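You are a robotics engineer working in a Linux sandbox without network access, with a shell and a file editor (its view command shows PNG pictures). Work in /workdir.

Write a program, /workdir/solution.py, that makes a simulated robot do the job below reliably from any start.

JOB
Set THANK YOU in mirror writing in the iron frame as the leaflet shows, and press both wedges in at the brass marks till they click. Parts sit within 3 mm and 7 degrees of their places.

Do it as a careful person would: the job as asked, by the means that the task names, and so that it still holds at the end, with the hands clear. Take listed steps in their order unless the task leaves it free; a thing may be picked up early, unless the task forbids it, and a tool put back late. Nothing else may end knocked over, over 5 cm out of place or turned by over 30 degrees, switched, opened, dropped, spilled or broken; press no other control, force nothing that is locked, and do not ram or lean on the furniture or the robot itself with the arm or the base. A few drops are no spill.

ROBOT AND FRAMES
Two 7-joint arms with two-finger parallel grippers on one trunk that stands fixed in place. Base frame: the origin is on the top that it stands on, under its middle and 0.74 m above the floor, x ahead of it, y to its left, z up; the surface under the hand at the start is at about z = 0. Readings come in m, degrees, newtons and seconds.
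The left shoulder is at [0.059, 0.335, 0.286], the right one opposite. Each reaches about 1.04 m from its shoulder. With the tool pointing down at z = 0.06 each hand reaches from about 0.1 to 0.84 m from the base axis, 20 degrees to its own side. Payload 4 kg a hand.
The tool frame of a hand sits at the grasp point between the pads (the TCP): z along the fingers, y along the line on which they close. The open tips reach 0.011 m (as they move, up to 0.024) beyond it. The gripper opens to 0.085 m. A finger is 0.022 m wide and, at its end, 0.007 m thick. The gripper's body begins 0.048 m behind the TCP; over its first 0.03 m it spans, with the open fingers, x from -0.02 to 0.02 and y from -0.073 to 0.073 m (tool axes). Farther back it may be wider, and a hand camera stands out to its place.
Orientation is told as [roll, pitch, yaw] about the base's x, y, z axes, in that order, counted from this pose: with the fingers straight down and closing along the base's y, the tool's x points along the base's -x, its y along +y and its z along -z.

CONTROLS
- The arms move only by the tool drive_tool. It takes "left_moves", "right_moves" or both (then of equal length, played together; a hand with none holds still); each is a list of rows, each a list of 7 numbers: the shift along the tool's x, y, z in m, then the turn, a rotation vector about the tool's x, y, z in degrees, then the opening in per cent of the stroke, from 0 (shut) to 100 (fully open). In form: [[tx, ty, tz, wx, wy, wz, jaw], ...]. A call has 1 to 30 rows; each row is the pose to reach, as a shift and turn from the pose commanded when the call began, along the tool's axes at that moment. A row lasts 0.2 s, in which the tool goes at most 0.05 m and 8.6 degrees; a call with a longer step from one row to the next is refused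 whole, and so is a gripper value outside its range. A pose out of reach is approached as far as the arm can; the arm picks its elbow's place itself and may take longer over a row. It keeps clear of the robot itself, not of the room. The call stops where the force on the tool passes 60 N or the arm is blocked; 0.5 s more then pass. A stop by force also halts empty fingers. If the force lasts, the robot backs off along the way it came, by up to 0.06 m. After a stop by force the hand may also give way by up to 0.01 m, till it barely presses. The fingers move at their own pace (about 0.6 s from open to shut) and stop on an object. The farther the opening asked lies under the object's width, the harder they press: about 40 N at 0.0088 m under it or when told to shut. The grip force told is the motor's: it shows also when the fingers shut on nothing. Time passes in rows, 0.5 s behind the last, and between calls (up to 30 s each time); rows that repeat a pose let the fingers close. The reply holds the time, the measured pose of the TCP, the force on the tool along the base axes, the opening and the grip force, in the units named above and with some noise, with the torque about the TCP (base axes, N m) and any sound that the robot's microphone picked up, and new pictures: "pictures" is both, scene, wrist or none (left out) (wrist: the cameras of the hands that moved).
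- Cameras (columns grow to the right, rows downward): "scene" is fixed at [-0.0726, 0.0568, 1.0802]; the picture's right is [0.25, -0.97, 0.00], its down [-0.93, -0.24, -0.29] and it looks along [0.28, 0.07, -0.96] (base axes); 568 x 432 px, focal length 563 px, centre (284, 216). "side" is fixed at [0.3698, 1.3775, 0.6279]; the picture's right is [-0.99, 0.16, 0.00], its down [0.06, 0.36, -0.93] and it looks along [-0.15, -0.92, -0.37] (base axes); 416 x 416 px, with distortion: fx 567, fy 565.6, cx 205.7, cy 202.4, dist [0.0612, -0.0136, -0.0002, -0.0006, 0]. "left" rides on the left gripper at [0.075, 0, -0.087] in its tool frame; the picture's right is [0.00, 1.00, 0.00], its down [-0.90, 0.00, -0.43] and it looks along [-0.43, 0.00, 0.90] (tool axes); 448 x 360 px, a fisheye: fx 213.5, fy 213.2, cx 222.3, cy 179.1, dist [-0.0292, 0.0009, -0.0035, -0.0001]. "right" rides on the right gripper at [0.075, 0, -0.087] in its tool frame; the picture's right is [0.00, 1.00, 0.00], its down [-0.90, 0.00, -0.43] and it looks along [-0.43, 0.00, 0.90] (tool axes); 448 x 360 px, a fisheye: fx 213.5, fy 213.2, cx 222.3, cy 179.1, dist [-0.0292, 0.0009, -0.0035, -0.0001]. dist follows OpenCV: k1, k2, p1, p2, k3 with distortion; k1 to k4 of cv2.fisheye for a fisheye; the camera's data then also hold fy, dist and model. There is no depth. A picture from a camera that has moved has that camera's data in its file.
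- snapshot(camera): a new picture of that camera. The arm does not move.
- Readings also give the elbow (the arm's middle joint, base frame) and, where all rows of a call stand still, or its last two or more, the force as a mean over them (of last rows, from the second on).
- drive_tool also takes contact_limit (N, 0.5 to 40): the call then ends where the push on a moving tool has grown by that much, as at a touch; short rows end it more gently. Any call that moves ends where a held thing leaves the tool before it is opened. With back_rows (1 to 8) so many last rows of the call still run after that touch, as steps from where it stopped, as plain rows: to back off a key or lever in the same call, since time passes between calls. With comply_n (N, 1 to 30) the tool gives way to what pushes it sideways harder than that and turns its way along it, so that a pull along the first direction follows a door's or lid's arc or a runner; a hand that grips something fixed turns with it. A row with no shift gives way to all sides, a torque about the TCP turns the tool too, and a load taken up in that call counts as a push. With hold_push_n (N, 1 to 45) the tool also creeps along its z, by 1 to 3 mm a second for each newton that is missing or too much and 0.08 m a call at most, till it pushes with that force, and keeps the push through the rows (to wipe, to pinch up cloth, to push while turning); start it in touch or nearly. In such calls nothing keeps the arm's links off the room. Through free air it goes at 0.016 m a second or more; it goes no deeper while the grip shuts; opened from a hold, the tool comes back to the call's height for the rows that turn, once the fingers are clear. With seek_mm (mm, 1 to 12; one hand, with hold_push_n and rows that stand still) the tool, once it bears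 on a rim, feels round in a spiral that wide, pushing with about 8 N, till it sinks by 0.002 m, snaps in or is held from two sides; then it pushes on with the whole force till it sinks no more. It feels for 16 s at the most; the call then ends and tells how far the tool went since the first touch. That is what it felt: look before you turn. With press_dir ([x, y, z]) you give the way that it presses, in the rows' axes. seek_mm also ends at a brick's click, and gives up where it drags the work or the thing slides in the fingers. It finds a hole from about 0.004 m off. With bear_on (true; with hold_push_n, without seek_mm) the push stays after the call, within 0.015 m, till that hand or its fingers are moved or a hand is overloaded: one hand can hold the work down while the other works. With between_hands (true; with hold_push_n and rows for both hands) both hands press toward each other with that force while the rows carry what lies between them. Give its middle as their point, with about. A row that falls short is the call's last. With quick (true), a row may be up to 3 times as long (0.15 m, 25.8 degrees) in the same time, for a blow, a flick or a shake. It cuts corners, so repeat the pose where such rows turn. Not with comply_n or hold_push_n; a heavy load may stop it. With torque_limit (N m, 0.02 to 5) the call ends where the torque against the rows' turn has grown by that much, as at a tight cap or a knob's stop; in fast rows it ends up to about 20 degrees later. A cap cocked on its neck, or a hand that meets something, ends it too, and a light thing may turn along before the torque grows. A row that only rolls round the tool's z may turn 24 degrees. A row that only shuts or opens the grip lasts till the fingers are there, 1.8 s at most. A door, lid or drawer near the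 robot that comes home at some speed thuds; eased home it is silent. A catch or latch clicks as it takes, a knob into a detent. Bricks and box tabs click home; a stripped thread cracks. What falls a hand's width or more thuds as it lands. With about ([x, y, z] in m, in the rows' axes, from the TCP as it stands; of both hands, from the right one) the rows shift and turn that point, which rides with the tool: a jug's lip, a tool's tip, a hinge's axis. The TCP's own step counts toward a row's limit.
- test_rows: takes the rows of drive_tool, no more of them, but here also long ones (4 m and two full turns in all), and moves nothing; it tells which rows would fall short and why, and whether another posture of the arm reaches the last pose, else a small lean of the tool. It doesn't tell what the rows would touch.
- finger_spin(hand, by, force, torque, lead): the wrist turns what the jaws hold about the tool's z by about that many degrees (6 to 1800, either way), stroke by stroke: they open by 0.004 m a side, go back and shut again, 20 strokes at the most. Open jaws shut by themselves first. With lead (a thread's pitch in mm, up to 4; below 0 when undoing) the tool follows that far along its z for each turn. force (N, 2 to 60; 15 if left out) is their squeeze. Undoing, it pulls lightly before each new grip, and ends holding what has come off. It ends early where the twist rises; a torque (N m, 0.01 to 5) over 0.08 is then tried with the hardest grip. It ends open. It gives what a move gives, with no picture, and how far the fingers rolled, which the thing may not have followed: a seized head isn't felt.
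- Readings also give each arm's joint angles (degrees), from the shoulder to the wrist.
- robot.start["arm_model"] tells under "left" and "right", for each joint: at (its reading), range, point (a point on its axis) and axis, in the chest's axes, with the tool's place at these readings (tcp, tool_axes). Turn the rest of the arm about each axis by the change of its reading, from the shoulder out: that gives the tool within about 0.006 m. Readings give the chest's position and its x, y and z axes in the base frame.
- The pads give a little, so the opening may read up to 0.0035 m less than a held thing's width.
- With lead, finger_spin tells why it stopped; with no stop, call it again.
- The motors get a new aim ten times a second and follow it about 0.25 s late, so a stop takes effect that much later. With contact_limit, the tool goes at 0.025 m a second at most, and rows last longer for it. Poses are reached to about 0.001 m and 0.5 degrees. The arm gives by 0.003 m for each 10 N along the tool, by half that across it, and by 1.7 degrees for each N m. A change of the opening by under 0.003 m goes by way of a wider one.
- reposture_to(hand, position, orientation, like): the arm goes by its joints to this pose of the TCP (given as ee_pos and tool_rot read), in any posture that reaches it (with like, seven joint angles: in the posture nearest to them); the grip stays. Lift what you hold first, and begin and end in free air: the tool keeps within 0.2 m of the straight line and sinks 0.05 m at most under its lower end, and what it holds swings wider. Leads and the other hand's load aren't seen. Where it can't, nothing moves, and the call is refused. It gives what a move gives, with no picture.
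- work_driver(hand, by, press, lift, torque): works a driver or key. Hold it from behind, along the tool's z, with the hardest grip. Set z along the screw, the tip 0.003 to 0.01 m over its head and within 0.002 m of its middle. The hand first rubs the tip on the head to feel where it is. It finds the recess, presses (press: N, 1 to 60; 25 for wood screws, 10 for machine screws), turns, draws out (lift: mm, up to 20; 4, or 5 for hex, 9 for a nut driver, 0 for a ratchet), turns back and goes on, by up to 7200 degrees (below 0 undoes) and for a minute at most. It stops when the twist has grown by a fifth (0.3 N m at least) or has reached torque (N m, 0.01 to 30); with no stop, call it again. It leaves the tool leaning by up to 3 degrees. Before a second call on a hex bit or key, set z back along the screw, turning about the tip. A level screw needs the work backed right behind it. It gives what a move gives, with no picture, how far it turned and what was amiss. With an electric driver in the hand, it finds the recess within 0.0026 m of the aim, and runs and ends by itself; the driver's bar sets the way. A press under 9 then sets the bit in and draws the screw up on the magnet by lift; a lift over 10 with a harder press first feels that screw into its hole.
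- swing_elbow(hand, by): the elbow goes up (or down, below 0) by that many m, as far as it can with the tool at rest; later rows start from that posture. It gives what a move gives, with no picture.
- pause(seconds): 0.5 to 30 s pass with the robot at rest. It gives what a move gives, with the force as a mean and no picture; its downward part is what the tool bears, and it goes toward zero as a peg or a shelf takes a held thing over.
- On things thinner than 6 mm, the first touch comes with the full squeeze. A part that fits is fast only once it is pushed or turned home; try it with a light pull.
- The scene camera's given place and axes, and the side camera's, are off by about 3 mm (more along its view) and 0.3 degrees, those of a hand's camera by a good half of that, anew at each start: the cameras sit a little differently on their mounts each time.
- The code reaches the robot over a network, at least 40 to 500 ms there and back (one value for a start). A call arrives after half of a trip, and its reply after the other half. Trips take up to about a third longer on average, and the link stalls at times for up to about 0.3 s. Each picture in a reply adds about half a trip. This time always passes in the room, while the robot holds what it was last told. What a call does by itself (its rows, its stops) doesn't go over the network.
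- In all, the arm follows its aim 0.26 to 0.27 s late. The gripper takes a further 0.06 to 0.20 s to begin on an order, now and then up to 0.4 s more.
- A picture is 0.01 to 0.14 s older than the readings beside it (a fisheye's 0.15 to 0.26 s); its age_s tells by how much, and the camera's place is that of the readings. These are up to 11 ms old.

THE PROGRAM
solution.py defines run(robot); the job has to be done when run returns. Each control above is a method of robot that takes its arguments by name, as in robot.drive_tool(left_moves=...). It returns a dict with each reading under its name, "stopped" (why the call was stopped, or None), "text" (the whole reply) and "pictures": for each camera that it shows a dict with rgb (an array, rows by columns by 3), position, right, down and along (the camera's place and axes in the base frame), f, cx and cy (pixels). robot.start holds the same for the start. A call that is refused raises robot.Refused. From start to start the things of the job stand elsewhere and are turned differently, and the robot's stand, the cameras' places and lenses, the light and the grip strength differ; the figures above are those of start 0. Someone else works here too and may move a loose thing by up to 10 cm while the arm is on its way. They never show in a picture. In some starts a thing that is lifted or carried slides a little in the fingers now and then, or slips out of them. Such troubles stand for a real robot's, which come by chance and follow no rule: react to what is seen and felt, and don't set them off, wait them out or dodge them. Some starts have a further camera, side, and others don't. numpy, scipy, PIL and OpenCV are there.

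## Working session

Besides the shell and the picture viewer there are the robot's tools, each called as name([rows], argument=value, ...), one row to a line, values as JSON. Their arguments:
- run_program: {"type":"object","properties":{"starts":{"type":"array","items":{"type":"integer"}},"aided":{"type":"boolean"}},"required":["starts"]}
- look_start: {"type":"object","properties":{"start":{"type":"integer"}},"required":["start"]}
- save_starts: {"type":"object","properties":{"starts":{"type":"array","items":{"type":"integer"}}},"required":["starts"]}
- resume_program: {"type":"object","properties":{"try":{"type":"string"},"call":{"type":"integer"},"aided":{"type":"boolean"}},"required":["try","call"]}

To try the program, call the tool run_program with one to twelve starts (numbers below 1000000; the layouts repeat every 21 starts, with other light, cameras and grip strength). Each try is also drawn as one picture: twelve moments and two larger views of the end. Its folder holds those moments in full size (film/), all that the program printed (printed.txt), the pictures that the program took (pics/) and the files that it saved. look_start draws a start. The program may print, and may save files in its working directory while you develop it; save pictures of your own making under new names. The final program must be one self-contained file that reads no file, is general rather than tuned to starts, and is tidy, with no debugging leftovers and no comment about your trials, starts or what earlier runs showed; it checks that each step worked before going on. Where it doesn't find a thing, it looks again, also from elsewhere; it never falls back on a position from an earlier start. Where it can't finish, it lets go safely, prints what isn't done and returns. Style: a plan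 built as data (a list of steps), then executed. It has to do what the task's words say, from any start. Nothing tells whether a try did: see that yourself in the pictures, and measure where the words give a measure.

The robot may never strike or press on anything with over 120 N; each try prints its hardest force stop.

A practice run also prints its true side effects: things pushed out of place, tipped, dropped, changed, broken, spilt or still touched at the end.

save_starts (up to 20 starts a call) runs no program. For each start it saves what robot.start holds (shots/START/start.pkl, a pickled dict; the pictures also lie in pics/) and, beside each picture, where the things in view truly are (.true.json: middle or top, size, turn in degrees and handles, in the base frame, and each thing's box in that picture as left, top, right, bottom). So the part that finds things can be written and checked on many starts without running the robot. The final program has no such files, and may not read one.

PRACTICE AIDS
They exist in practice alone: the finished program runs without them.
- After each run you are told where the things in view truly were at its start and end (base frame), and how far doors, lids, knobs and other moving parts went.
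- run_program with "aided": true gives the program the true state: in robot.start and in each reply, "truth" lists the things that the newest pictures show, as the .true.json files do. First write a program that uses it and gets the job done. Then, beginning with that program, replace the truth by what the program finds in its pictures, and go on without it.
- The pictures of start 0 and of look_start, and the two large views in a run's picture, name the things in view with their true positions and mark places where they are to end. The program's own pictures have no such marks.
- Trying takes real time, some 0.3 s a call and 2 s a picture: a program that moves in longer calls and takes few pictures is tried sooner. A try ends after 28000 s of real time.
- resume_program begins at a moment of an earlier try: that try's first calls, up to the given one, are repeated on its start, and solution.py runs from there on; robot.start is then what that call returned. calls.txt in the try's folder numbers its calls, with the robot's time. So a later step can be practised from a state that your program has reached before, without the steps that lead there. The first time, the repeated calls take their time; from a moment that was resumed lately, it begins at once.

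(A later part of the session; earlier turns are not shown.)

```bash
cd /workdir && cat src/h_shop.py
```

```text
# ---------------------------------------------------------------- handling the parts

TABLE = ((-0.46, 0.46), (-0.32, 0.3))


class Shop:
    """The two arms, and what is known of the room and the parts."""

    def __init__(self, robot):
        self.robot, self.readings = robot, dict(robot.start)
        self.arms = [Arm(robot, self.readings, hand) for hand in HANDS]
        self.arm, self.parked = self.arms[0], []
        self.outlines = {arm: arm.outline() for arm in self.arms}  # where each arm waits while the other works
        self.room = self.finder = None
        self.parts, self.surveyed = [], False
        self.random, self.setbacks = np.random.default_rng(0), 0

    # ---- moving about

    def others(self, part):
        return [other for other in self.parts if other is not part]

    def things(self, arm, but=None):
        """All that stands on table and board for this arm to keep clear of."""
        idle, = (other for other in self.arms if other is not arm)
        unknown = [] if self.surveyed else [slab(self.room.table, (-600, 600), (-400, 400), (0, 40))]
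        return self.room.fittings() + [part.box for part in self.others(but)] + unknown + self.outlines[idle]

    def obstacles(self, arm):
        return self.room.ground() + self.things(arm)

    def park(self, arm):
        """Raises an arm out of the way, turned as far from the work as the walls allow."""
        spots = poses_for(arm.hand, np.array([(swing, -8, 68, 0, 100, 0) for swing in range(-80, 81, 10)]))
        x, y, _ = self.room.local(spots[:, :3, 3]).T
        free = (clearance(spots, hand_boxes(STROKE), self.room.upright()) >= FAR) & (y > -0.37) & (np.abs(x) < 0.5)
        self.arm = arm
        arm.travel(spots[np.argmax(np.hypot(x, y) * free)], self.obstacles(arm))
        self.parked.append(arm)
        self.outlines[arm] = arm.outline()

    def go(self, arm, goal):
        for other in self.arms:
            if other is not arm and other not in self.parked:
                self.park(other)
        self.arm, self.parked = arm, [other for other in self.parked if other is not arm]
        arm.travel(goal, self.obstacles(arm))

    def effort(self, arm, tools):
        """A rough cost, in degrees of joint travel, of bringing an arm to each tool pose."""
        travel = np.abs(joints_for(arm.hand, tools) - joints_for(arm.hand, arm.pose)).max(1)
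        return travel + 5 * strain(arm.hand, tools) + 150 * (arm is not self.arm) + self.chance(len(travel))

    def handiest(self, tools):
        """The arm and the tool pose from among these that are the easiest to bring together."""
        costs = np.array([self.effort(arm, tools) + 1e4 * ~reachable(arm.hand, tools) for arm in self.arms])
        which, k = np.unravel_index(costs.argmin(), costs.shape)
        return self.arms[which], tools[k]

    def chance(self, count):
        """Random costs that grow with each setback, so that a new attempt differs from the last."""
        return self.random.uniform(0, 120 * min(self.setbacks, 4), count)

    # ---- looking

    def look(self):
        view = self.arm.look()
        self.room.hide_leaflet(view)
        return view

    def widest(self, arm, tool, least):
        """How far the fingers can open at a pose, to be out of the camera's way."""
        return next((opening for opening in (STROKE, 60 * MM)
                     if clearance(tool, hand_boxes(opening), self.obstacles(arm))[0] > 6 * MM), least)

    def aim(self, point, distance, pitches, liking=lambda arm, tools, ways: 0, arms=None):
        """Brings a camera to a free spot at this distance from a point; tells whether there was one."""
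        choices = []
        for arm in arms or self.arms:
            turns = np.array([hand_turn(yaw, pitch) for yaw in range(0, 360, 15) for pitch in pitches])
            ways = turns @ turn(Y, -14) @ -Z
            tools = np.array([pose(point + distance * way - rotation @ arm.lens, rotation)
                              for way, rotation in zip(ways, turns)])
            free = reachable(arm.hand, tools) & (clearance(tools, hand_boxes(STROKE), self.obstacles(arm)) > 12 * MM)
            sights = [pose(point + share * distance * way) for way in ways for share in (0.25, 0.5, 0.75)]
            clear = clearance(sights, [(np.eye(4), np.full(3, 8 * MM))], self.room.upright()).reshape(-1, 3).min(1) > 0
            costs = self.effort(arm, tools) + liking(arm, tools, ways)
            choices += [(cost, arm, tool) for cost, tool in zip(costs[free & clear], tools[free & clear])]
        if choices:
            _, arm, tool = min(choices, key=lambda choice: choice[0])
            arm.asked = STROKE
            self.go(arm, tool)
        return bool(choices)

    def find_frame(self):
        """Finds the iron frame, draws both arms back and seats both hand cameras by the frame's rim."""
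        guesses = [] if self.setbacks else frame_guesses(View(self.robot.start["pictures"]["scene"]))
        for _ in range(3):
            if guesses and guesses[0][0] > 0.05:
                break
            for arm in self.arms:
                arm.move(shifted(arm.pose, 0.05 * (Z - X)))
                self.outlines[arm] = arm.outline()
            pictures = (self.robot.snapshot(camera=camera)["pictures"][camera] for camera in ("scene", *HANDS))
            guesses = sorted(guesses + [guess for picture in pictures for guess in frame_guesses(View(picture))],
                             key=lambda guess: -guess[0])
        if not guesses:
            raise Trouble("the iron frame is not to be seen")
        self.room = Room(guesses[0][1])
        self.finder = Finder(self.room)
        self.park(min(self.arms, key=lambda arm: np.linalg.norm(arm.pose[:3, 3] - SHOULDERS[arm.hand])))

    def calibrate(self, arm):
        """Looks at the frame from four sides; returns the frame's pose and the views."""
        views = []
        for spin, pitch in sorted(zip((-135, -45, 45, 135), (15, 0, 15, 0)),
                                  reverse=bool(joints_for(arm.hand, arm.pose)[0, 5] > 0)):
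            if self.aim(self.room.at(0, 0, RIM), 0.17, [pitch],
                        lambda _, tools, ways: 10 * np.abs(joints_for(arm.hand, tools)[:, 5] - spin), [arm]):
                views.append(arm.look())
        starts = [self.room.frame @ pose((x * MM, y * MM, 0)) for x in (-8, 0, 8) for y in (-8, 0, 8)]
        frame, mount, share = max((fit_rim(views, start) for start in starts), key=lambda fit: fit[2])
        if share < 0.3:
            raise Trouble(f"the {arm.hand} camera does not show the frame's rim")
        arm.mount = arm.mount @ mount
        return frame, [view.reseated(mount) for view in views]

    def follow_frame(self, view):
        """Notes where a view shows the frame, which is loose on its board."""
        frame, _, share = fit_rim([view], self.room.frame, play=0.01)
        if share > 0.3:
            self.room.frame = frame

    def sweep(self, points, arms=None):
        """Views from above of points on the table."""
        points, views = list(points), []
        while points:
            nearest = min(range(len(points)), key=lambda k: np.linalg.norm(points[k] - self.arm.pose[:3, 3]))
            if self.aim(points.pop(nearest), 0.25, (5, 15, 25), arms=arms):
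                views.append(self.arm.look())
        return views

    def share_of(self, arm, points):
        """The points that lie better for this arm than for the other."""
        def awkward(one, point):
            return abs(np.linalg.norm(point[:2] - SHOULDERS[one.hand][:2]) - 0.38)
        return [point for point in points if min(self.arms, key=lambda one: awkward(one, point)) is arm]

    def survey(self, shift=0.0):
        """Looks over the whole table and adds the parts that are not known yet."""
        points = [self.room.at(x + shift, y + shift, 0) for x in (-0.27, -0.09, 0.09, 0.27) for y in (-0.16, 0.09)]
        views, frames = [], []
        for arm in sorted(self.arms, key=lambda arm: arm in self.parked):
            if not self.surveyed:
                frame, close = self.calibrate(arm)
                frames.append(frame)
                self.room.table = self.room.frame = blend(frames[0], frame, 0.5)
                views += close
            views += self.sweep(self.share_of(arm, points), [arm])
        self.room.locate_leaflet(views)
        for view in views:
            self.room.hide_leaflet(view)
        self.parts += self.finder.discover(ColourMap(views, self.room, TABLE), views, self.parts)
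        self.surveyed = True

    def search(self, place, reach=0.13):
        """Looks round a place for parts that are not known."""
        area = [np.clip((middle - reach, middle + reach), *limits) for middle, limits in zip(self.room.local(place), TABLE)]
        views = [self.look()] if self.aim(place * (1, 1, 0), 0.25, (5, 15, 25)) else []
        found = self.finder.discover(ColourMap(views, self.room, area), views, self.parts) if views else []
        self.parts += found
        if not found and np.linalg.norm(self.room.in_frame(place)[:2]) < reach:
            self.search_type()

    def search_type(self):
        """Looks aslant over the frame from both sides for a part that lies on top of the type."""
        views, middle = [], carry(self.room.frame, TYPE_TOP * Z)
        for side in (self.room.frame[:3, 1], -self.room.frame[:3, 1]):
            if self.aim(middle, 0.18, (-30, 55), lambda arm, tools, ways: -1000 * ways @ side):
                views.append(self.look())
        for view in views:
            colours = ColourMap([view], self.room, np.outer(OUTER + 10 * MM, (-1, 1)), TYPE_TOP + 10 * MM)
            self.parts += self.finder.discover(colours, views, self.parts)

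    def replace_part(self, part, new):
        self.parts = self.others(part) + ([new] if new else [])
        return new

    def distrust(self, part):
        """Has a part looked at anew before it is gripped."""
        self.replace_part(part, replace(part, studied=False, lead=0))

    def inspect(self, part):
        """Looks at a part from several sides until it is clear what it is and how it lies."""
        views, reading = [], None

        def variety(arm, tools, ways):
            known = [unit(view.eye - part.place) for view in views]
            facing = 250 * ways @ reading.pose[:3, 2] if reading and kind_of(part.name) == "block" else 0
            return 500 * np.max([ways @ way for way in known], axis=0) - facing if known else 0

        while len(views) < 5 and self.aim(part.place, 0.165, (-25, -10, 15, 45, 60) if views else (-10, 15, 40), variety):
            views.append(self.look())
            if len(views) == 1:
                seen = self.finder.refit(part, views[0], self.others(part))
                if seen and seen.misfit > 5:
                    break
            else:
                reading = self.finder.read(kind_of(part.name), part.place, heading(part.pose[:, 0]), views,
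                                           self.others(part), thorough=True)
                if reading and (reading.misfit > 0.6 or reading.misfit < 0.3 and reading.lead > 0.35):
                    break
        if reading is None or reading.misfit > 0.45:
            self.replace_part(part, None)
            self.search(part.place)
            raise Trouble(f"the {kind_of(part.name)} is not as it was seen")
        return self.replace_part(part, replace(reading, studied=True))

    # ---- taking and putting

    def setting_hold(self, part, tools, goal):
        """A hold from among these that takes a part straight to its goal, or None."""
        choices, width = [], 2 * part.shape.half[1]
        for arm, gap in itertools.product(self.arms, (6 * MM, 3 * MM)):
            room = leeway(arm.hand, part.pose @ tools, width, gap, hover_height(part.pose, part.shape),
                          self.room, self.things(arm))
            costs = (self.effort(arm, part.pose @ tools) + self.effort(arm, goal @ tools) / 2
                     + 100 * np.maximum(5 - room / MM, 0))
            good = (room > 1.5 * MM) & reachable(arm.hand, goal @ tools) & reachable(arm.hand, lifted(goal @ tools, 0.06))
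            choices += [(costs[k], Hold(arm, tools[k], width, gap, goal)) for k in np.flatnonzero(good)]
        return min(choices, key=lambda choice: choice[0], default=(0, None))[1]

    def free_spots(self, part):
        """Open places on the board or the table, the handiest first."""
        points = plane(self.room.table, np.arange(-0.36, 0.37, 0.015), np.arange(-0.26, 0.09, 0.015)).reshape(-1, 3)
        spots = np.array([pose(point + self.room.level(point) * Z, self.room.table[:3, :3]) for point in points])
        x, y, _ = np.abs(self.room.local(points) - (*np.mean(BOARD, axis=1) * MM, 0)).T
        edge = np.abs(np.maximum(x - np.ptp(BOARD[0]) / 2 * MM, y - np.ptp(BOARD[1]) / 2 * MM))
        things = self.room.fittings() + [other.box for other in self.others(part)]
        room = clearance(spots, [slab(np.eye(4), (-30, 30), (-30, 30), (0, 60))], things)
        costs = np.linalg.norm(points - part.place, axis=1) + np.linalg.norm(points - self.room.frame[:3, 3], axis=1) - 8 * room
        costs[(room < 2 * MM) | (edge < 28 * MM)] = np.inf
        chosen = []
        while len(chosen) < 20 and costs.min() < np.inf:
            chosen.append(spots[costs.argmin()])
            costs[np.linalg.norm(points - points[costs.argmin()], axis=1) < 40 * MM] = np.inf
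        return chosen

    def resting_goal(self, part, hold, rest, spots, onward):
        """A pose on an open spot in which this hold can leave a part resting so, fit for an onward grip; or None."""
        arm, choices = hold.arm, []
        things = self.things(arm, but=part)
        for rank, spot in enumerate(spots):
            goals = np.array([spot @ standing(part.shape, turn(Z, yaw) @ rest) for yaw in range(0, 360, 15)])
            height = hover_height(goals[0], part.shape)

            def cost(width, tools):
                room = leeway(arm.hand, tools, width, 6 * MM, height, self.room, things)
                return np.where(room > 3.9 * MM, 3 * strain(arm.hand, tools), np.inf)

            tools = goals @ hold.tool
            costs = cost(hold.width, tools)
            costs[clearance(goals, [(np.eye(4), part.shape.half)], things) < 20 * MM] = np.inf
            costs[[any(self.room.level(corner) != spot[2, 3] for corner in box_corners(goal, part.shape.half + 6 * MM))
                   for goal in goals]] = np.inf
            if onward and costs.min() < np.inf:
                costs += np.min([np.max([cost(width, goals @ tool) for tool in group], axis=0) for width, group in onward], axis=0)
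            costs += np.abs(joints_for(arm.hand, tools) - joints_for(arm.hand, part.pose @ hold.tool)).max(1)
            costs += 10 * rank + self.chance(len(costs))
            choices += [(costs.min(), goals[costs.argmin()])] * int(costs.min() < np.inf)
            if len(choices) == 3:
                break
        return min(choices, key=lambda choice: choice[0], default=(0, None))[1]

    def turning_holds(self, part, skew):
        """The holds that can lift a part and leave it on one of its faces: score, hold and that way of resting."""
        height, choices = hover_height(part.pose, part.shape), []
        for (width, tools, firmness), arm, gap in itertools.product(all_grips(part), self.arms, (6 * MM, 3 * MM)):
            gap += np.median(part.shape.half) * np.sin(np.radians(abs(skew)))
            coming = skewed(part.pose @ tools, width, skew)
            room = leeway(arm.hand, coming, width, gap, height, self.room, self.things(arm))
            if room.max() <= 0:
                continue
            worth = firmness + 0.2 * np.minimum(room / MM, 5) - self.effort(arm, coming) / 800 - slant(coming)
            for rest in REST_TURNS:
                good = room > 0
                good[good] = workable(part.shape, rest, tools[good], width)
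                scores = worth - slant(pose(rotation=rest) @ tools) - 1.3 * flips_left(part.name, rest) - abs(skew) / 40
                choices += [(scores[k], Hold(arm, tools[k], width, gap, skew=skew), rest)
                            for k in best_by_turn(tools, scores, good)]
        return choices

    def turning_hold(self, part):
        """A hold that brings a part to an open spot, as near to upright as it can; or None."""
        spots = self.free_spots(part)
        for skews in ([0], [-15, 15, -30, 30]):
            choices = [choice for skew in skews for choice in self.turning_holds(part, skew)]
            for _, hold, rest in sorted(choices, key=lambda choice: -choice[0])[:30]:
                hold.goal = self.resting_goal(part, hold, rest, spots, next_grips(part.name, rest))
                if hold.goal is not None:
                    return hold
        return None

    def approach(self, part, hold):
        """Hovers over a part and looks once more; returns the part as it is now seen."""
        hover = lifted(hold.coming_to(part), hover_height(part.pose, part.shape))
        hold.arm.asked = self.widest(hold.arm, hover, hold.width + 2 * hold.gap)
        self.go(hold.arm, hover)
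        view = self.look()
        seen = self.finder.refit(part, view, self.others(part))
        if seen is None:
            return part
        if seen.misfit > 0.35 or apart(seen.pose, part.pose)[0] > 4 * MM or apart(seen.pose, part.pose)[1] > 8:
            self.replace_part(part, None)
            self.search(part.place)
            raise Trouble(f"the {kind_of(part.name)} has moved")
        if not part.studied:
            anew = self.finder.read(kind_of(part.name), seen.place, heading(seen.pose[:, 0]), seen.views, self.others(part))
            if anew and (differ(part, anew) or not anew.plain):
                self.replace_part(part, anew)
                raise Trouble(f"the {kind_of(part.name)} looks different from near by")
        return self.replace_part(part, seen)

    def take(self, part, hold):
        """Grips a part and lifts it."""
        part, arm = self.approach(part, hold), hold.arm
        tool, height = hold.coming_to(part), hover_height(part.pose, part.shape)
        arm.asked = hold.width + 2 * hold.gap
        arm.move(lifted(tool, height - 25 * MM))
        blocked = arm.feel(lifted(tool, 5 * MM), 4, step=5 * MM) or arm.feel(tool, 4, step=2.5 * MM)
        if blocked and apart(arm.pose, tool)[0] > 2 * MM:
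            self.distrust(part)
            arm.move(lifted(tool, height))
            raise Trouble(f"the fingers met something over the {kind_of(part.name)}")
        arm.set_fingers(0)
        if not -4 * MM < arm.width - hold.width < (1.5 + abs(hold.skew) / 3) * MM:
            missed = arm.width
            self.distrust(part)
            arm.set_fingers(max(missed, hold.width) + 2 * hold.gap)
            arm.move(lifted(tool, height))
            raise Trouble(f"the fingers shut to {missed / MM:.0f} mm on the {kind_of(part.name)}")
        self.replace_part(part, None)
        arm.load, arm.grip = part, inverse(hold.tool)
        arm.grip[[0, 2], 3] = carry(inverse(arm.pose), part.place)[[0, 2]]
        arm.move(lifted(arm.pose, height))

    def check_grip(self):
        """Looks at the held part and notes if it has slid in the fingers."""
        arm, view = self.arm, self.look()
        tool, shape = arm.pose, arm.load.shape
        patches = self.finder.patches([view], shape, tool @ arm.grip, self.parts, margin=12 * MM)
        if arm.width < EMPTY:
            raise Trouble(f"the {kind_of(arm.load.name)} has slipped out of the fingers")
        if not patches:
            return
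        scale = np.degrees(MM / shape.radius)

        def placed(values):
            return tool @ pose(arm.grip[:3, 3] + (values[0] * MM, 0, values[1] * MM), turn(Y, values[2] * scale) @ arm.grip[:3, :3])

        seen = descend(patches, shape, placed, 3, COARSE + SHARP, prior=0.05)
        distance, angle = apart(seen, tool @ arm.grip)
        if (distance > 3.5 * MM or angle > 3) and misfit(patches, shape, seen) < 0.6 * misfit(patches, shape, tool @ arm.grip):
            arm.grip = inverse(tool) @ seen

    def bring(self, goal, height):
        """Carries the held part to a height over a pose."""
        self.go(self.arm, shifted(goal @ inverse(self.arm.grip), height * Z))
        self.check_grip()

    def let_go(self, gap, height=55 * MM):
        """Opens the fingers and draws them up; returns the part where it was left."""
        arm = self.arm
        part, arm.load = Part(arm.load.name, arm.pose @ arm.grip), None
        self.parts.append(part)
        arm.set_fingers(max(2 * np.abs(arm.grip[1, :3]) @ part.shape.half, arm.width) + 2 * gap)
        arm.follow([lifted(arm.pose, rise) for rise in (3 * MM, 7 * MM, 13 * MM, (13 * MM + height) / 2, height)])
        return part

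    def put_down(self, goal):
        """Stands the held part on an open spot and looks how it came to rest."""
        arm, height = self.arm, hover_height(goal, self.arm.load.shape)
        self.bring(goal, 45 * MM)
        tool = goal @ inverse(arm.grip)
        arm.move(shifted(tool, 30 * MM * Z))
        if not arm.feel(shifted(tool, 4 * MM * Z), 3, step=5 * MM):
            arm.feel(shifted(tool, -5 * MM * Z), 2, step=MM)
        part = self.let_go(6 * MM, height)
        arm.set_fingers(self.widest(arm, arm.pose, arm.asked))
        seen = self.finder.read(kind_of(part.name), part.place, heading(part.pose[:, 0]), [self.look()], self.others(part))
        self.replace_part(part, seen if seen and seen.plain else part)

    def put_aside(self):
        """Puts the held part down on an open spot, turned as little as can be."""
        arm = self.arm
        part = replace(arm.load, pose=arm.pose @ arm.grip)
        hold, spots = Hold(arm, inverse(arm.grip), arm.width, 0), self.free_spots(part)
        for rest in sorted(REST_TURNS, key=lambda rest: -rest[2] @ part.pose[2, :3])[:2]:
            for onward in (next_grips(part.name, rest), []):
                goal = self.resting_goal(part, hold, rest, spots, onward)
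                if goal is not None:
                    return self.put_down(goal)
        raise Trouble(f"there is no room to put the {kind_of(part.name)} down")
```

```bash
cd /workdir && cat src/e_arms.py; cat dev/logs.py; ls runs/012_start35 runs/012_start35/pics | head -120
```

```text
# ---------------------------------------------------------------- the arms

SHOULDERS = {"left": np.array([0.06, 0.33, 0.2857]), "right": np.array([0.06, -0.33, 0.2857])}
SIDES = {"left": 1, "right": -1}
UPPER_ARM, FOREARM, WRIST = 0.4208, 0.3143, 0.3093
STROKE, EMPTY = 85 * MM, 4 * MM  # the widest opening, and one in which there can be no part


class Trouble(Exception):
    """A move did not go as it should."""


def tip(opening):
    """How far the fingertips reach beyond the TCP."""
    return np.sqrt(0.0575 ** 2 - (opening / 2 - 0.0057) ** 2) - 0.033


def finger_boxes(opening):
    inside, end, boxes = opening / 2 / MM, tip(opening) / MM, []
    for side in (np.eye(4), pose(rotation=turn(Z, 180))):
        back = side @ pose(np.array([0, inside + 10.5, end - 6]) * MM, turn(X, 25))
        boxes += [slab(side, (-11, 11), (inside, inside + 6), (end - 40, end)),
                  slab(back, (-11.5, 11.5), (-9, 0), (-46, 0)),
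                  slab(side, (-18, 18), (inside, min(inside + 45, 75)), (-50, end - 42))]
    return boxes


def hand_boxes(opening):
    """Fingers, body, camera and wrist in the tool's axes, the bulky ones with a margin."""
    return finger_boxes(opening) + [slab(np.eye(4), *extent) for extent in (
        ((-24, 24), (-77, 77), (-95, -47)), ((-61, 45), (-44, 44), (-135, -73)), ((40, 106), (-30, 30), (-135, -73)),
        ((-46, 86), (-50, 50), (-190, -135)), ((-52, 52), (-60, 60), (-360, -190)))]


def joints_for(hand, poses):
    """Swing, lift, elbow and the three wrist angles that give these poses with the elbow at its highest."""
    poses = np.reshape(poses, (-1, 4, 4))
    x, y, z = (poses[:, :3, 3] - WRIST * poses[:, :3, 2] - SHOULDERS[hand]).T
    elbow = np.arccos(np.clip((x * x + y * y + z * z - UPPER_ARM ** 2 - FOREARM ** 2) / (2 * UPPER_ARM * FOREARM), -1, 1))
    swing = np.arctan2(y, x)
    lift = np.arctan2(np.hypot(x, y), z) - np.arctan2(FOREARM * np.sin(elbow), UPPER_ARM + FOREARM * np.cos(elbow))
    rest = Rotation.from_euler("ZY", np.column_stack([swing, lift + elbow])).inv().as_matrix() @ poses[:, :3, :3]
    return np.degrees(np.column_stack([swing, lift, elbow, np.arctan2(rest[:, 1, 2], rest[:, 0, 2]),
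                                       np.arccos(np.clip(rest[:, 2, 2], -1, 1)), np.arctan2(-rest[:, 2, 1], rest[:, 2, 0])]))


def poses_for(hand, joints):
    upper = Rotation.from_euler("ZY", joints[:, :2], degrees=True)
    lower = upper * Rotation.from_euler("Y", joints[:, 2:3], degrees=True)
    tool = lower * Rotation.from_euler("ZYZ", joints[:, 3:] + (0, 0, 180), degrees=True)
    places = SHOULDERS[hand] + UPPER_ARM * upper.apply(Z) + FOREARM * lower.apply(Z) + WRIST * tool.apply(Z)
    return np.array([pose(*both) for both in zip(places, tool.as_matrix())])


def reachable(hand, poses):
    joints = joints_for(hand, poses) * (SIDES[hand], 1, 1, 1, 1, 1)
    return ((joints > (-84, -60, 15, -110, 12, -162)) & (joints < (140, 100, 141, 110, 112, 162))).all(1)


def strain(hand, poses):
    """By how many degrees the joints are out of their easy range in each pose."""
    easy = (15 * SIDES[hand], 30, 95, 0, 60, 0)
    return np.maximum(np.abs(joints_for(hand, poses) - easy) - (80, 35, 35, 60, 38, 140), 0).sum(1)


def paced(path, step=0.04, angle=7.5):
    """Poses picked from a fine path, one for each row, easing in and out."""
    lengths = np.cumsum([0] + [np.max(np.array(apart(a, b)) / (step, angle)) for a, b in zip(path, path[1:])])
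    count = int(np.ceil(lengths[-1] + 1)) + (lengths[-1] > 0.7)
    speeds = np.minimum(1, 0.5 * np.minimum(np.arange(count) + 1, np.arange(count, 0, -1)))
    spots = np.interp(np.cumsum(speeds) / speeds.sum() * lengths[-1], lengths, np.arange(len(path)))
    starts = np.minimum(spots.astype(int), len(path) - 2)
    return [blend(path[k], path[k + 1], spot - k) for k, spot in zip(starts, spots)]


class Arm:
    """One arm with its gripper and camera. Both arms share one dict of the newest readings."""

    def __init__(self, robot, readings, hand):
        self.robot, self.readings, self.hand = robot, readings, hand
        self.asked = min(self.width, STROKE)
        self.lens = carry(inverse(self.pose), readings["pictures"][hand]["position"])
        self.mount = np.eye(4)
        self.load, self.grip = None, None
        self.twist = 15.0  # of the upper arm, as little as it could last be made

    def reading(self, name):
        return np.array(self.readings[f"{self.hand}_{name}"], float)

    @property
    def pose(self):
        rotation = Rotation.from_euler("xyz", self.reading("tool_rot"), degrees=True).as_matrix()
        return pose(self.reading("ee_pos"), rotation @ FINGERS_DOWN)

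    @property
    def width(self):
        return float(self.reading("width"))

    def boxes(self):
        """The hand and what it holds, in the tool's axes."""
        return hand_boxes(self.width) + [(self.grip, self.load.shape.half)] if self.load else hand_boxes(self.asked)

    def outline(self):
        """The whole arm as boxes in the room."""
        tool = self.pose
        boxes = [(tool @ frame, half) for frame, half in self.boxes()]
        joints = [SHOULDERS[self.hand], self.reading("elbow"), carry(tool, -WRIST * Z)]
        for a, b in zip(joints, joints[1:]):
            along = unit(b - a)
            side = unit(np.cross(Z + 0.01 * X, along))
            boxes.append((pose((a + b) / 2, np.column_stack([side, np.cross(along, side), along])),
                          np.array([0.07, 0.055, np.linalg.norm(b - a) / 2 + 0.05])))
        return boxes

    def play(self, poses, **options):
        """Drives through poses, one to a row; returns why the arm stopped early, if it did."""
        start = self.pose
        for first in range(0, len(poses), 30):
            batch = poses[first:first + 30]
            steps = [inverse(start) @ goal for goal in batch]
            rows = [np.concatenate([step[:3, 3], turn_vector(step[:3, :3]), [100 * self.asked / STROKE]]).tolist()
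                    for step in steps]
            self.readings.update(self.robot.drive_tool(**{f"{self.hand}_moves": rows}, **options))
            if self.load and self.width < EMPTY:
                raise Trouble(f"the {kind_of(self.load.name)} has slipped out of the fingers")
            if self.readings["stopped"]:
                break
            start = batch[-1]
        return self.readings["stopped"]

    def follow(self, poses):
        stopped = self.play(poses)
        distance, angle = apart(self.pose, poses[-1])
        if stopped or distance > 0.012 or angle > 4:
            raise Trouble(f"the {self.hand} hand did not get to its goal ({stopped or 'it fell short'})")

    def move(self, goal, step=0.03):
        self.follow(paced([self.pose, goal], step))

    def feel(self, goal, force, step=2 * MM):
        """Moves straight toward a pose until the hand meets this force; tells whether it did."""
        start = self.pose
        count = int(np.clip(np.ceil(np.max(np.array(apart(start, goal)) / (step, 3))), 1, 30))
        return bool(self.play([blend(start, goal, k / count) for k in range(1, count + 1)], contact_limit=force))

    def set_fingers(self, opening):
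        self.asked = float(np.clip(opening, 0, STROKE))
        self.play([self.pose])

    def crossings(self, start, goal):
        """Two ways between poses: with the joints turning evenly, and the same with the TCP on a straight line."""
        first, last = joints_for(self.hand, [start, goal])
        if abs(first[5]) > 150:
            spin = self.reading("joint angles")[6] * SIDES[self.hand]
            first[5] = spin + wrap(first[5] - spin)
        even = poses_for(self.hand, np.linspace(first, last, int(np.abs(last - first).max() / 2) + 4))
        straight = even.copy()
        straight[:, :3, 3] = np.linspace(start[:3, 3], goal[:3, 3], len(even))
        smooth_enough = np.abs(np.diff(joints_for(self.hand, straight), axis=0)).max() < 6
        return [straight, even] if smooth_enough and reachable(self.hand, straight[1:]).all() else [even]

    def route(self, start, goal, obstacles):
        """The legs of a way between poses (up, across and down) that keeps clear of the obstacles, or None."""
        boxes, choices = self.boxes(), []
        ends = np.minimum(clearance([start, goal], boxes, obstacles) - 2 * MM, 5 * MM)
        for height in min(start[2, 3], goal[2, 3]) + np.array([0, 0.03, 0.06, 0.1, 0.15, 0.22, 0.3]):
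            up, over = (shifted(end, Z * max(height - end[2, 3], 0)) for end in (start, goal))
            rising, sinking = ([blend(a, b, k / 8) for k in range(9)] for a, b in ((start, up), (over, goal)))
            if not reachable(self.hand, over)[0] or any(
                    clearance(leg, boxes, obstacles).min() < least for leg, least in zip((rising, sinking), ends)):
                break
            for across in self.crossings(up, over):
                room = clearance(across, boxes, obstacles).min()
                legs = [rising] * int(height > start[2, 3]) + [across] + [sinking] * int(height > goal[2, 3])
                if room > 15 * MM:
                    return legs
                if room > max(ends.min(), -MM):
                    choices.append((room - height / 50, legs))
        return max(choices, key=lambda choice: choice[0], default=(0, None))[1]

    def detour(self, goal, obstacles):
        """The legs of a way to a pose by way of a halt in free air, or None."""
        halts = np.array([pose(SHOULDERS[self.hand] * (1, 1, 0) + turn(Z, swing) @ (radius, 0, height), hand_turn(swing + spin))
                          for swing, radius, height, spin in itertools.product(
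                              range(-75, 76, 25), (0.26, 0.38, 0.5), (0.13, 0.25, 0.38), (70, 125, 180, 235, 290))])
        halts = halts[reachable(self.hand, halts) & (clearance(halts, self.boxes(), obstacles) > 20 * MM)]
        ends = joints_for(self.hand, [self.pose, goal])
        lengths = np.linalg.norm(joints_for(self.hand, halts)[:, None] - ends, axis=-1).sum(1)
        for halt in halts[np.argsort(lengths)][:40]:
            first = self.route(self.pose, halt, obstacles)
            second = first and self.route(halt, goal, obstacles)
            if second:
                return first + second
        return None

    def travel(self, goal, obstacles):
        if abs(self.reading("joint angles")[2]) > self.twist + 10:
            self.readings.update(self.robot.swing_elbow(hand=self.hand, by=0.3))
            self.twist = np.clip(abs(self.reading("joint angles")[2]), 15, 35)
        legs = self.route(self.pose, goal, obstacles) or self.detour(goal, obstacles)
        if legs is None:
            raise Trouble(f"there is no clear way for the {self.hand} hand")
        self.follow([row for leg in legs for row in paced(leg)])

    def rest(self, seconds=0.5):
        self.readings.update(self.robot.pause(seconds=seconds))

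    def look(self):
        self.rest()
        picture = self.robot.snapshot(camera=self.hand)["pictures"][self.hand]
        tool = self.pose
        hidden = [box_corners(tool @ frame, half) for frame, half in finger_boxes(self.width)]
        hidden.append(box_corners(*slab(tool, (-20, 20), (-75, 75), (-100, -58))))
        return View({**picture, "position": carry(tool, self.lens)}, self.mount, hidden)
import pickle,sys,numpy as np
sys.path.insert(0,'/workdir/dev'); from core import *
def load(run):
    L=pickle.load(open(f'/workdir/runs/{run}/log.pkl','rb'))
    room=Room(L['frame']); room.leaflet,room.leaflet_doubt=L['leaflet'],0
    def view(k):
        d=L['views'][k]; v=View(d['pic'],d['mount'],d['hidden']); room.hide_leaflet(v); return v
    return L,room,view
def true_name(t):
    n=t['name']
    return n.split()[1].upper() if n.startswith('letter') else 'heart' if 'heart' in n else 'bar' if 'bar' in n else 'wedge' if 'wedge' in n else None
runs/012_start35:
calls.txt
dev.txt
film
film.png
log.pkl
pics
printed.txt
solution.py
state_0_57.pkl
state_10_311.pkl
state_11_334.pkl
state_11_357.pkl
state_11_373.pkl
state_11_399.pkl
state_11_424.pkl
state_1_78.pkl
state_2_99.pkl
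state_3_122.pkl
state_4_144.pkl
state_5_167.pkl
state_6_192.pkl
state_7_213.pkl
state_8_237.pkl
state_9_258.pkl
state_9_265.pkl

runs/012_start35/pics:
000_left.json
000_left.png
000_right.json
000_right.png
000_scene.json
000_scene.png
000_side.json
000_side.png
009_left.json
009_left.png
013_left.json
013_left.png
017_left.json
017_left.png
021_left.json
021_left.png
027_left.json
027_left.png
031_left.json
031_left.png
038_right.json
038_right.png
043_right.json
043_right.png
047_right.json
047_right.png
052_right.json
052_right.png
057_right.json
057_right.png
061_right.json
061_right.png
064_right.json
064_right.png
068_right.json
068_right.png
072_right.json
072_right.png
075_right.json
075_right.png
079_right.json
079_right.png
088_right.json
088_right.png
100_right.json
100_right.png
104_right.json
104_right.png
113_right.json
113_right.png
125_right.json
125_right.png
131_left.json
131_left.png
140_left.json
140_left.png
151_left.json
151_left.png
154_left.json
154_left.png
164_left.json
164_left.png
176_left.json
176_left.png
179_left.json
179_left.png
188_left.json
188_left.png
201_left.json
201_left.png
204_left.json
204_left.png
213_left.json
213_left.png
229_left.json
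229_left.png
232_left.json
232_left.png
240_left.json
240_left.png
251_left.json
251_left.png
257_right.json
257_right.png
267_right.json
267_right.png
277_right.json
277_right.png
281_right.json
281_right.png
289_right.json
289_right.png
```

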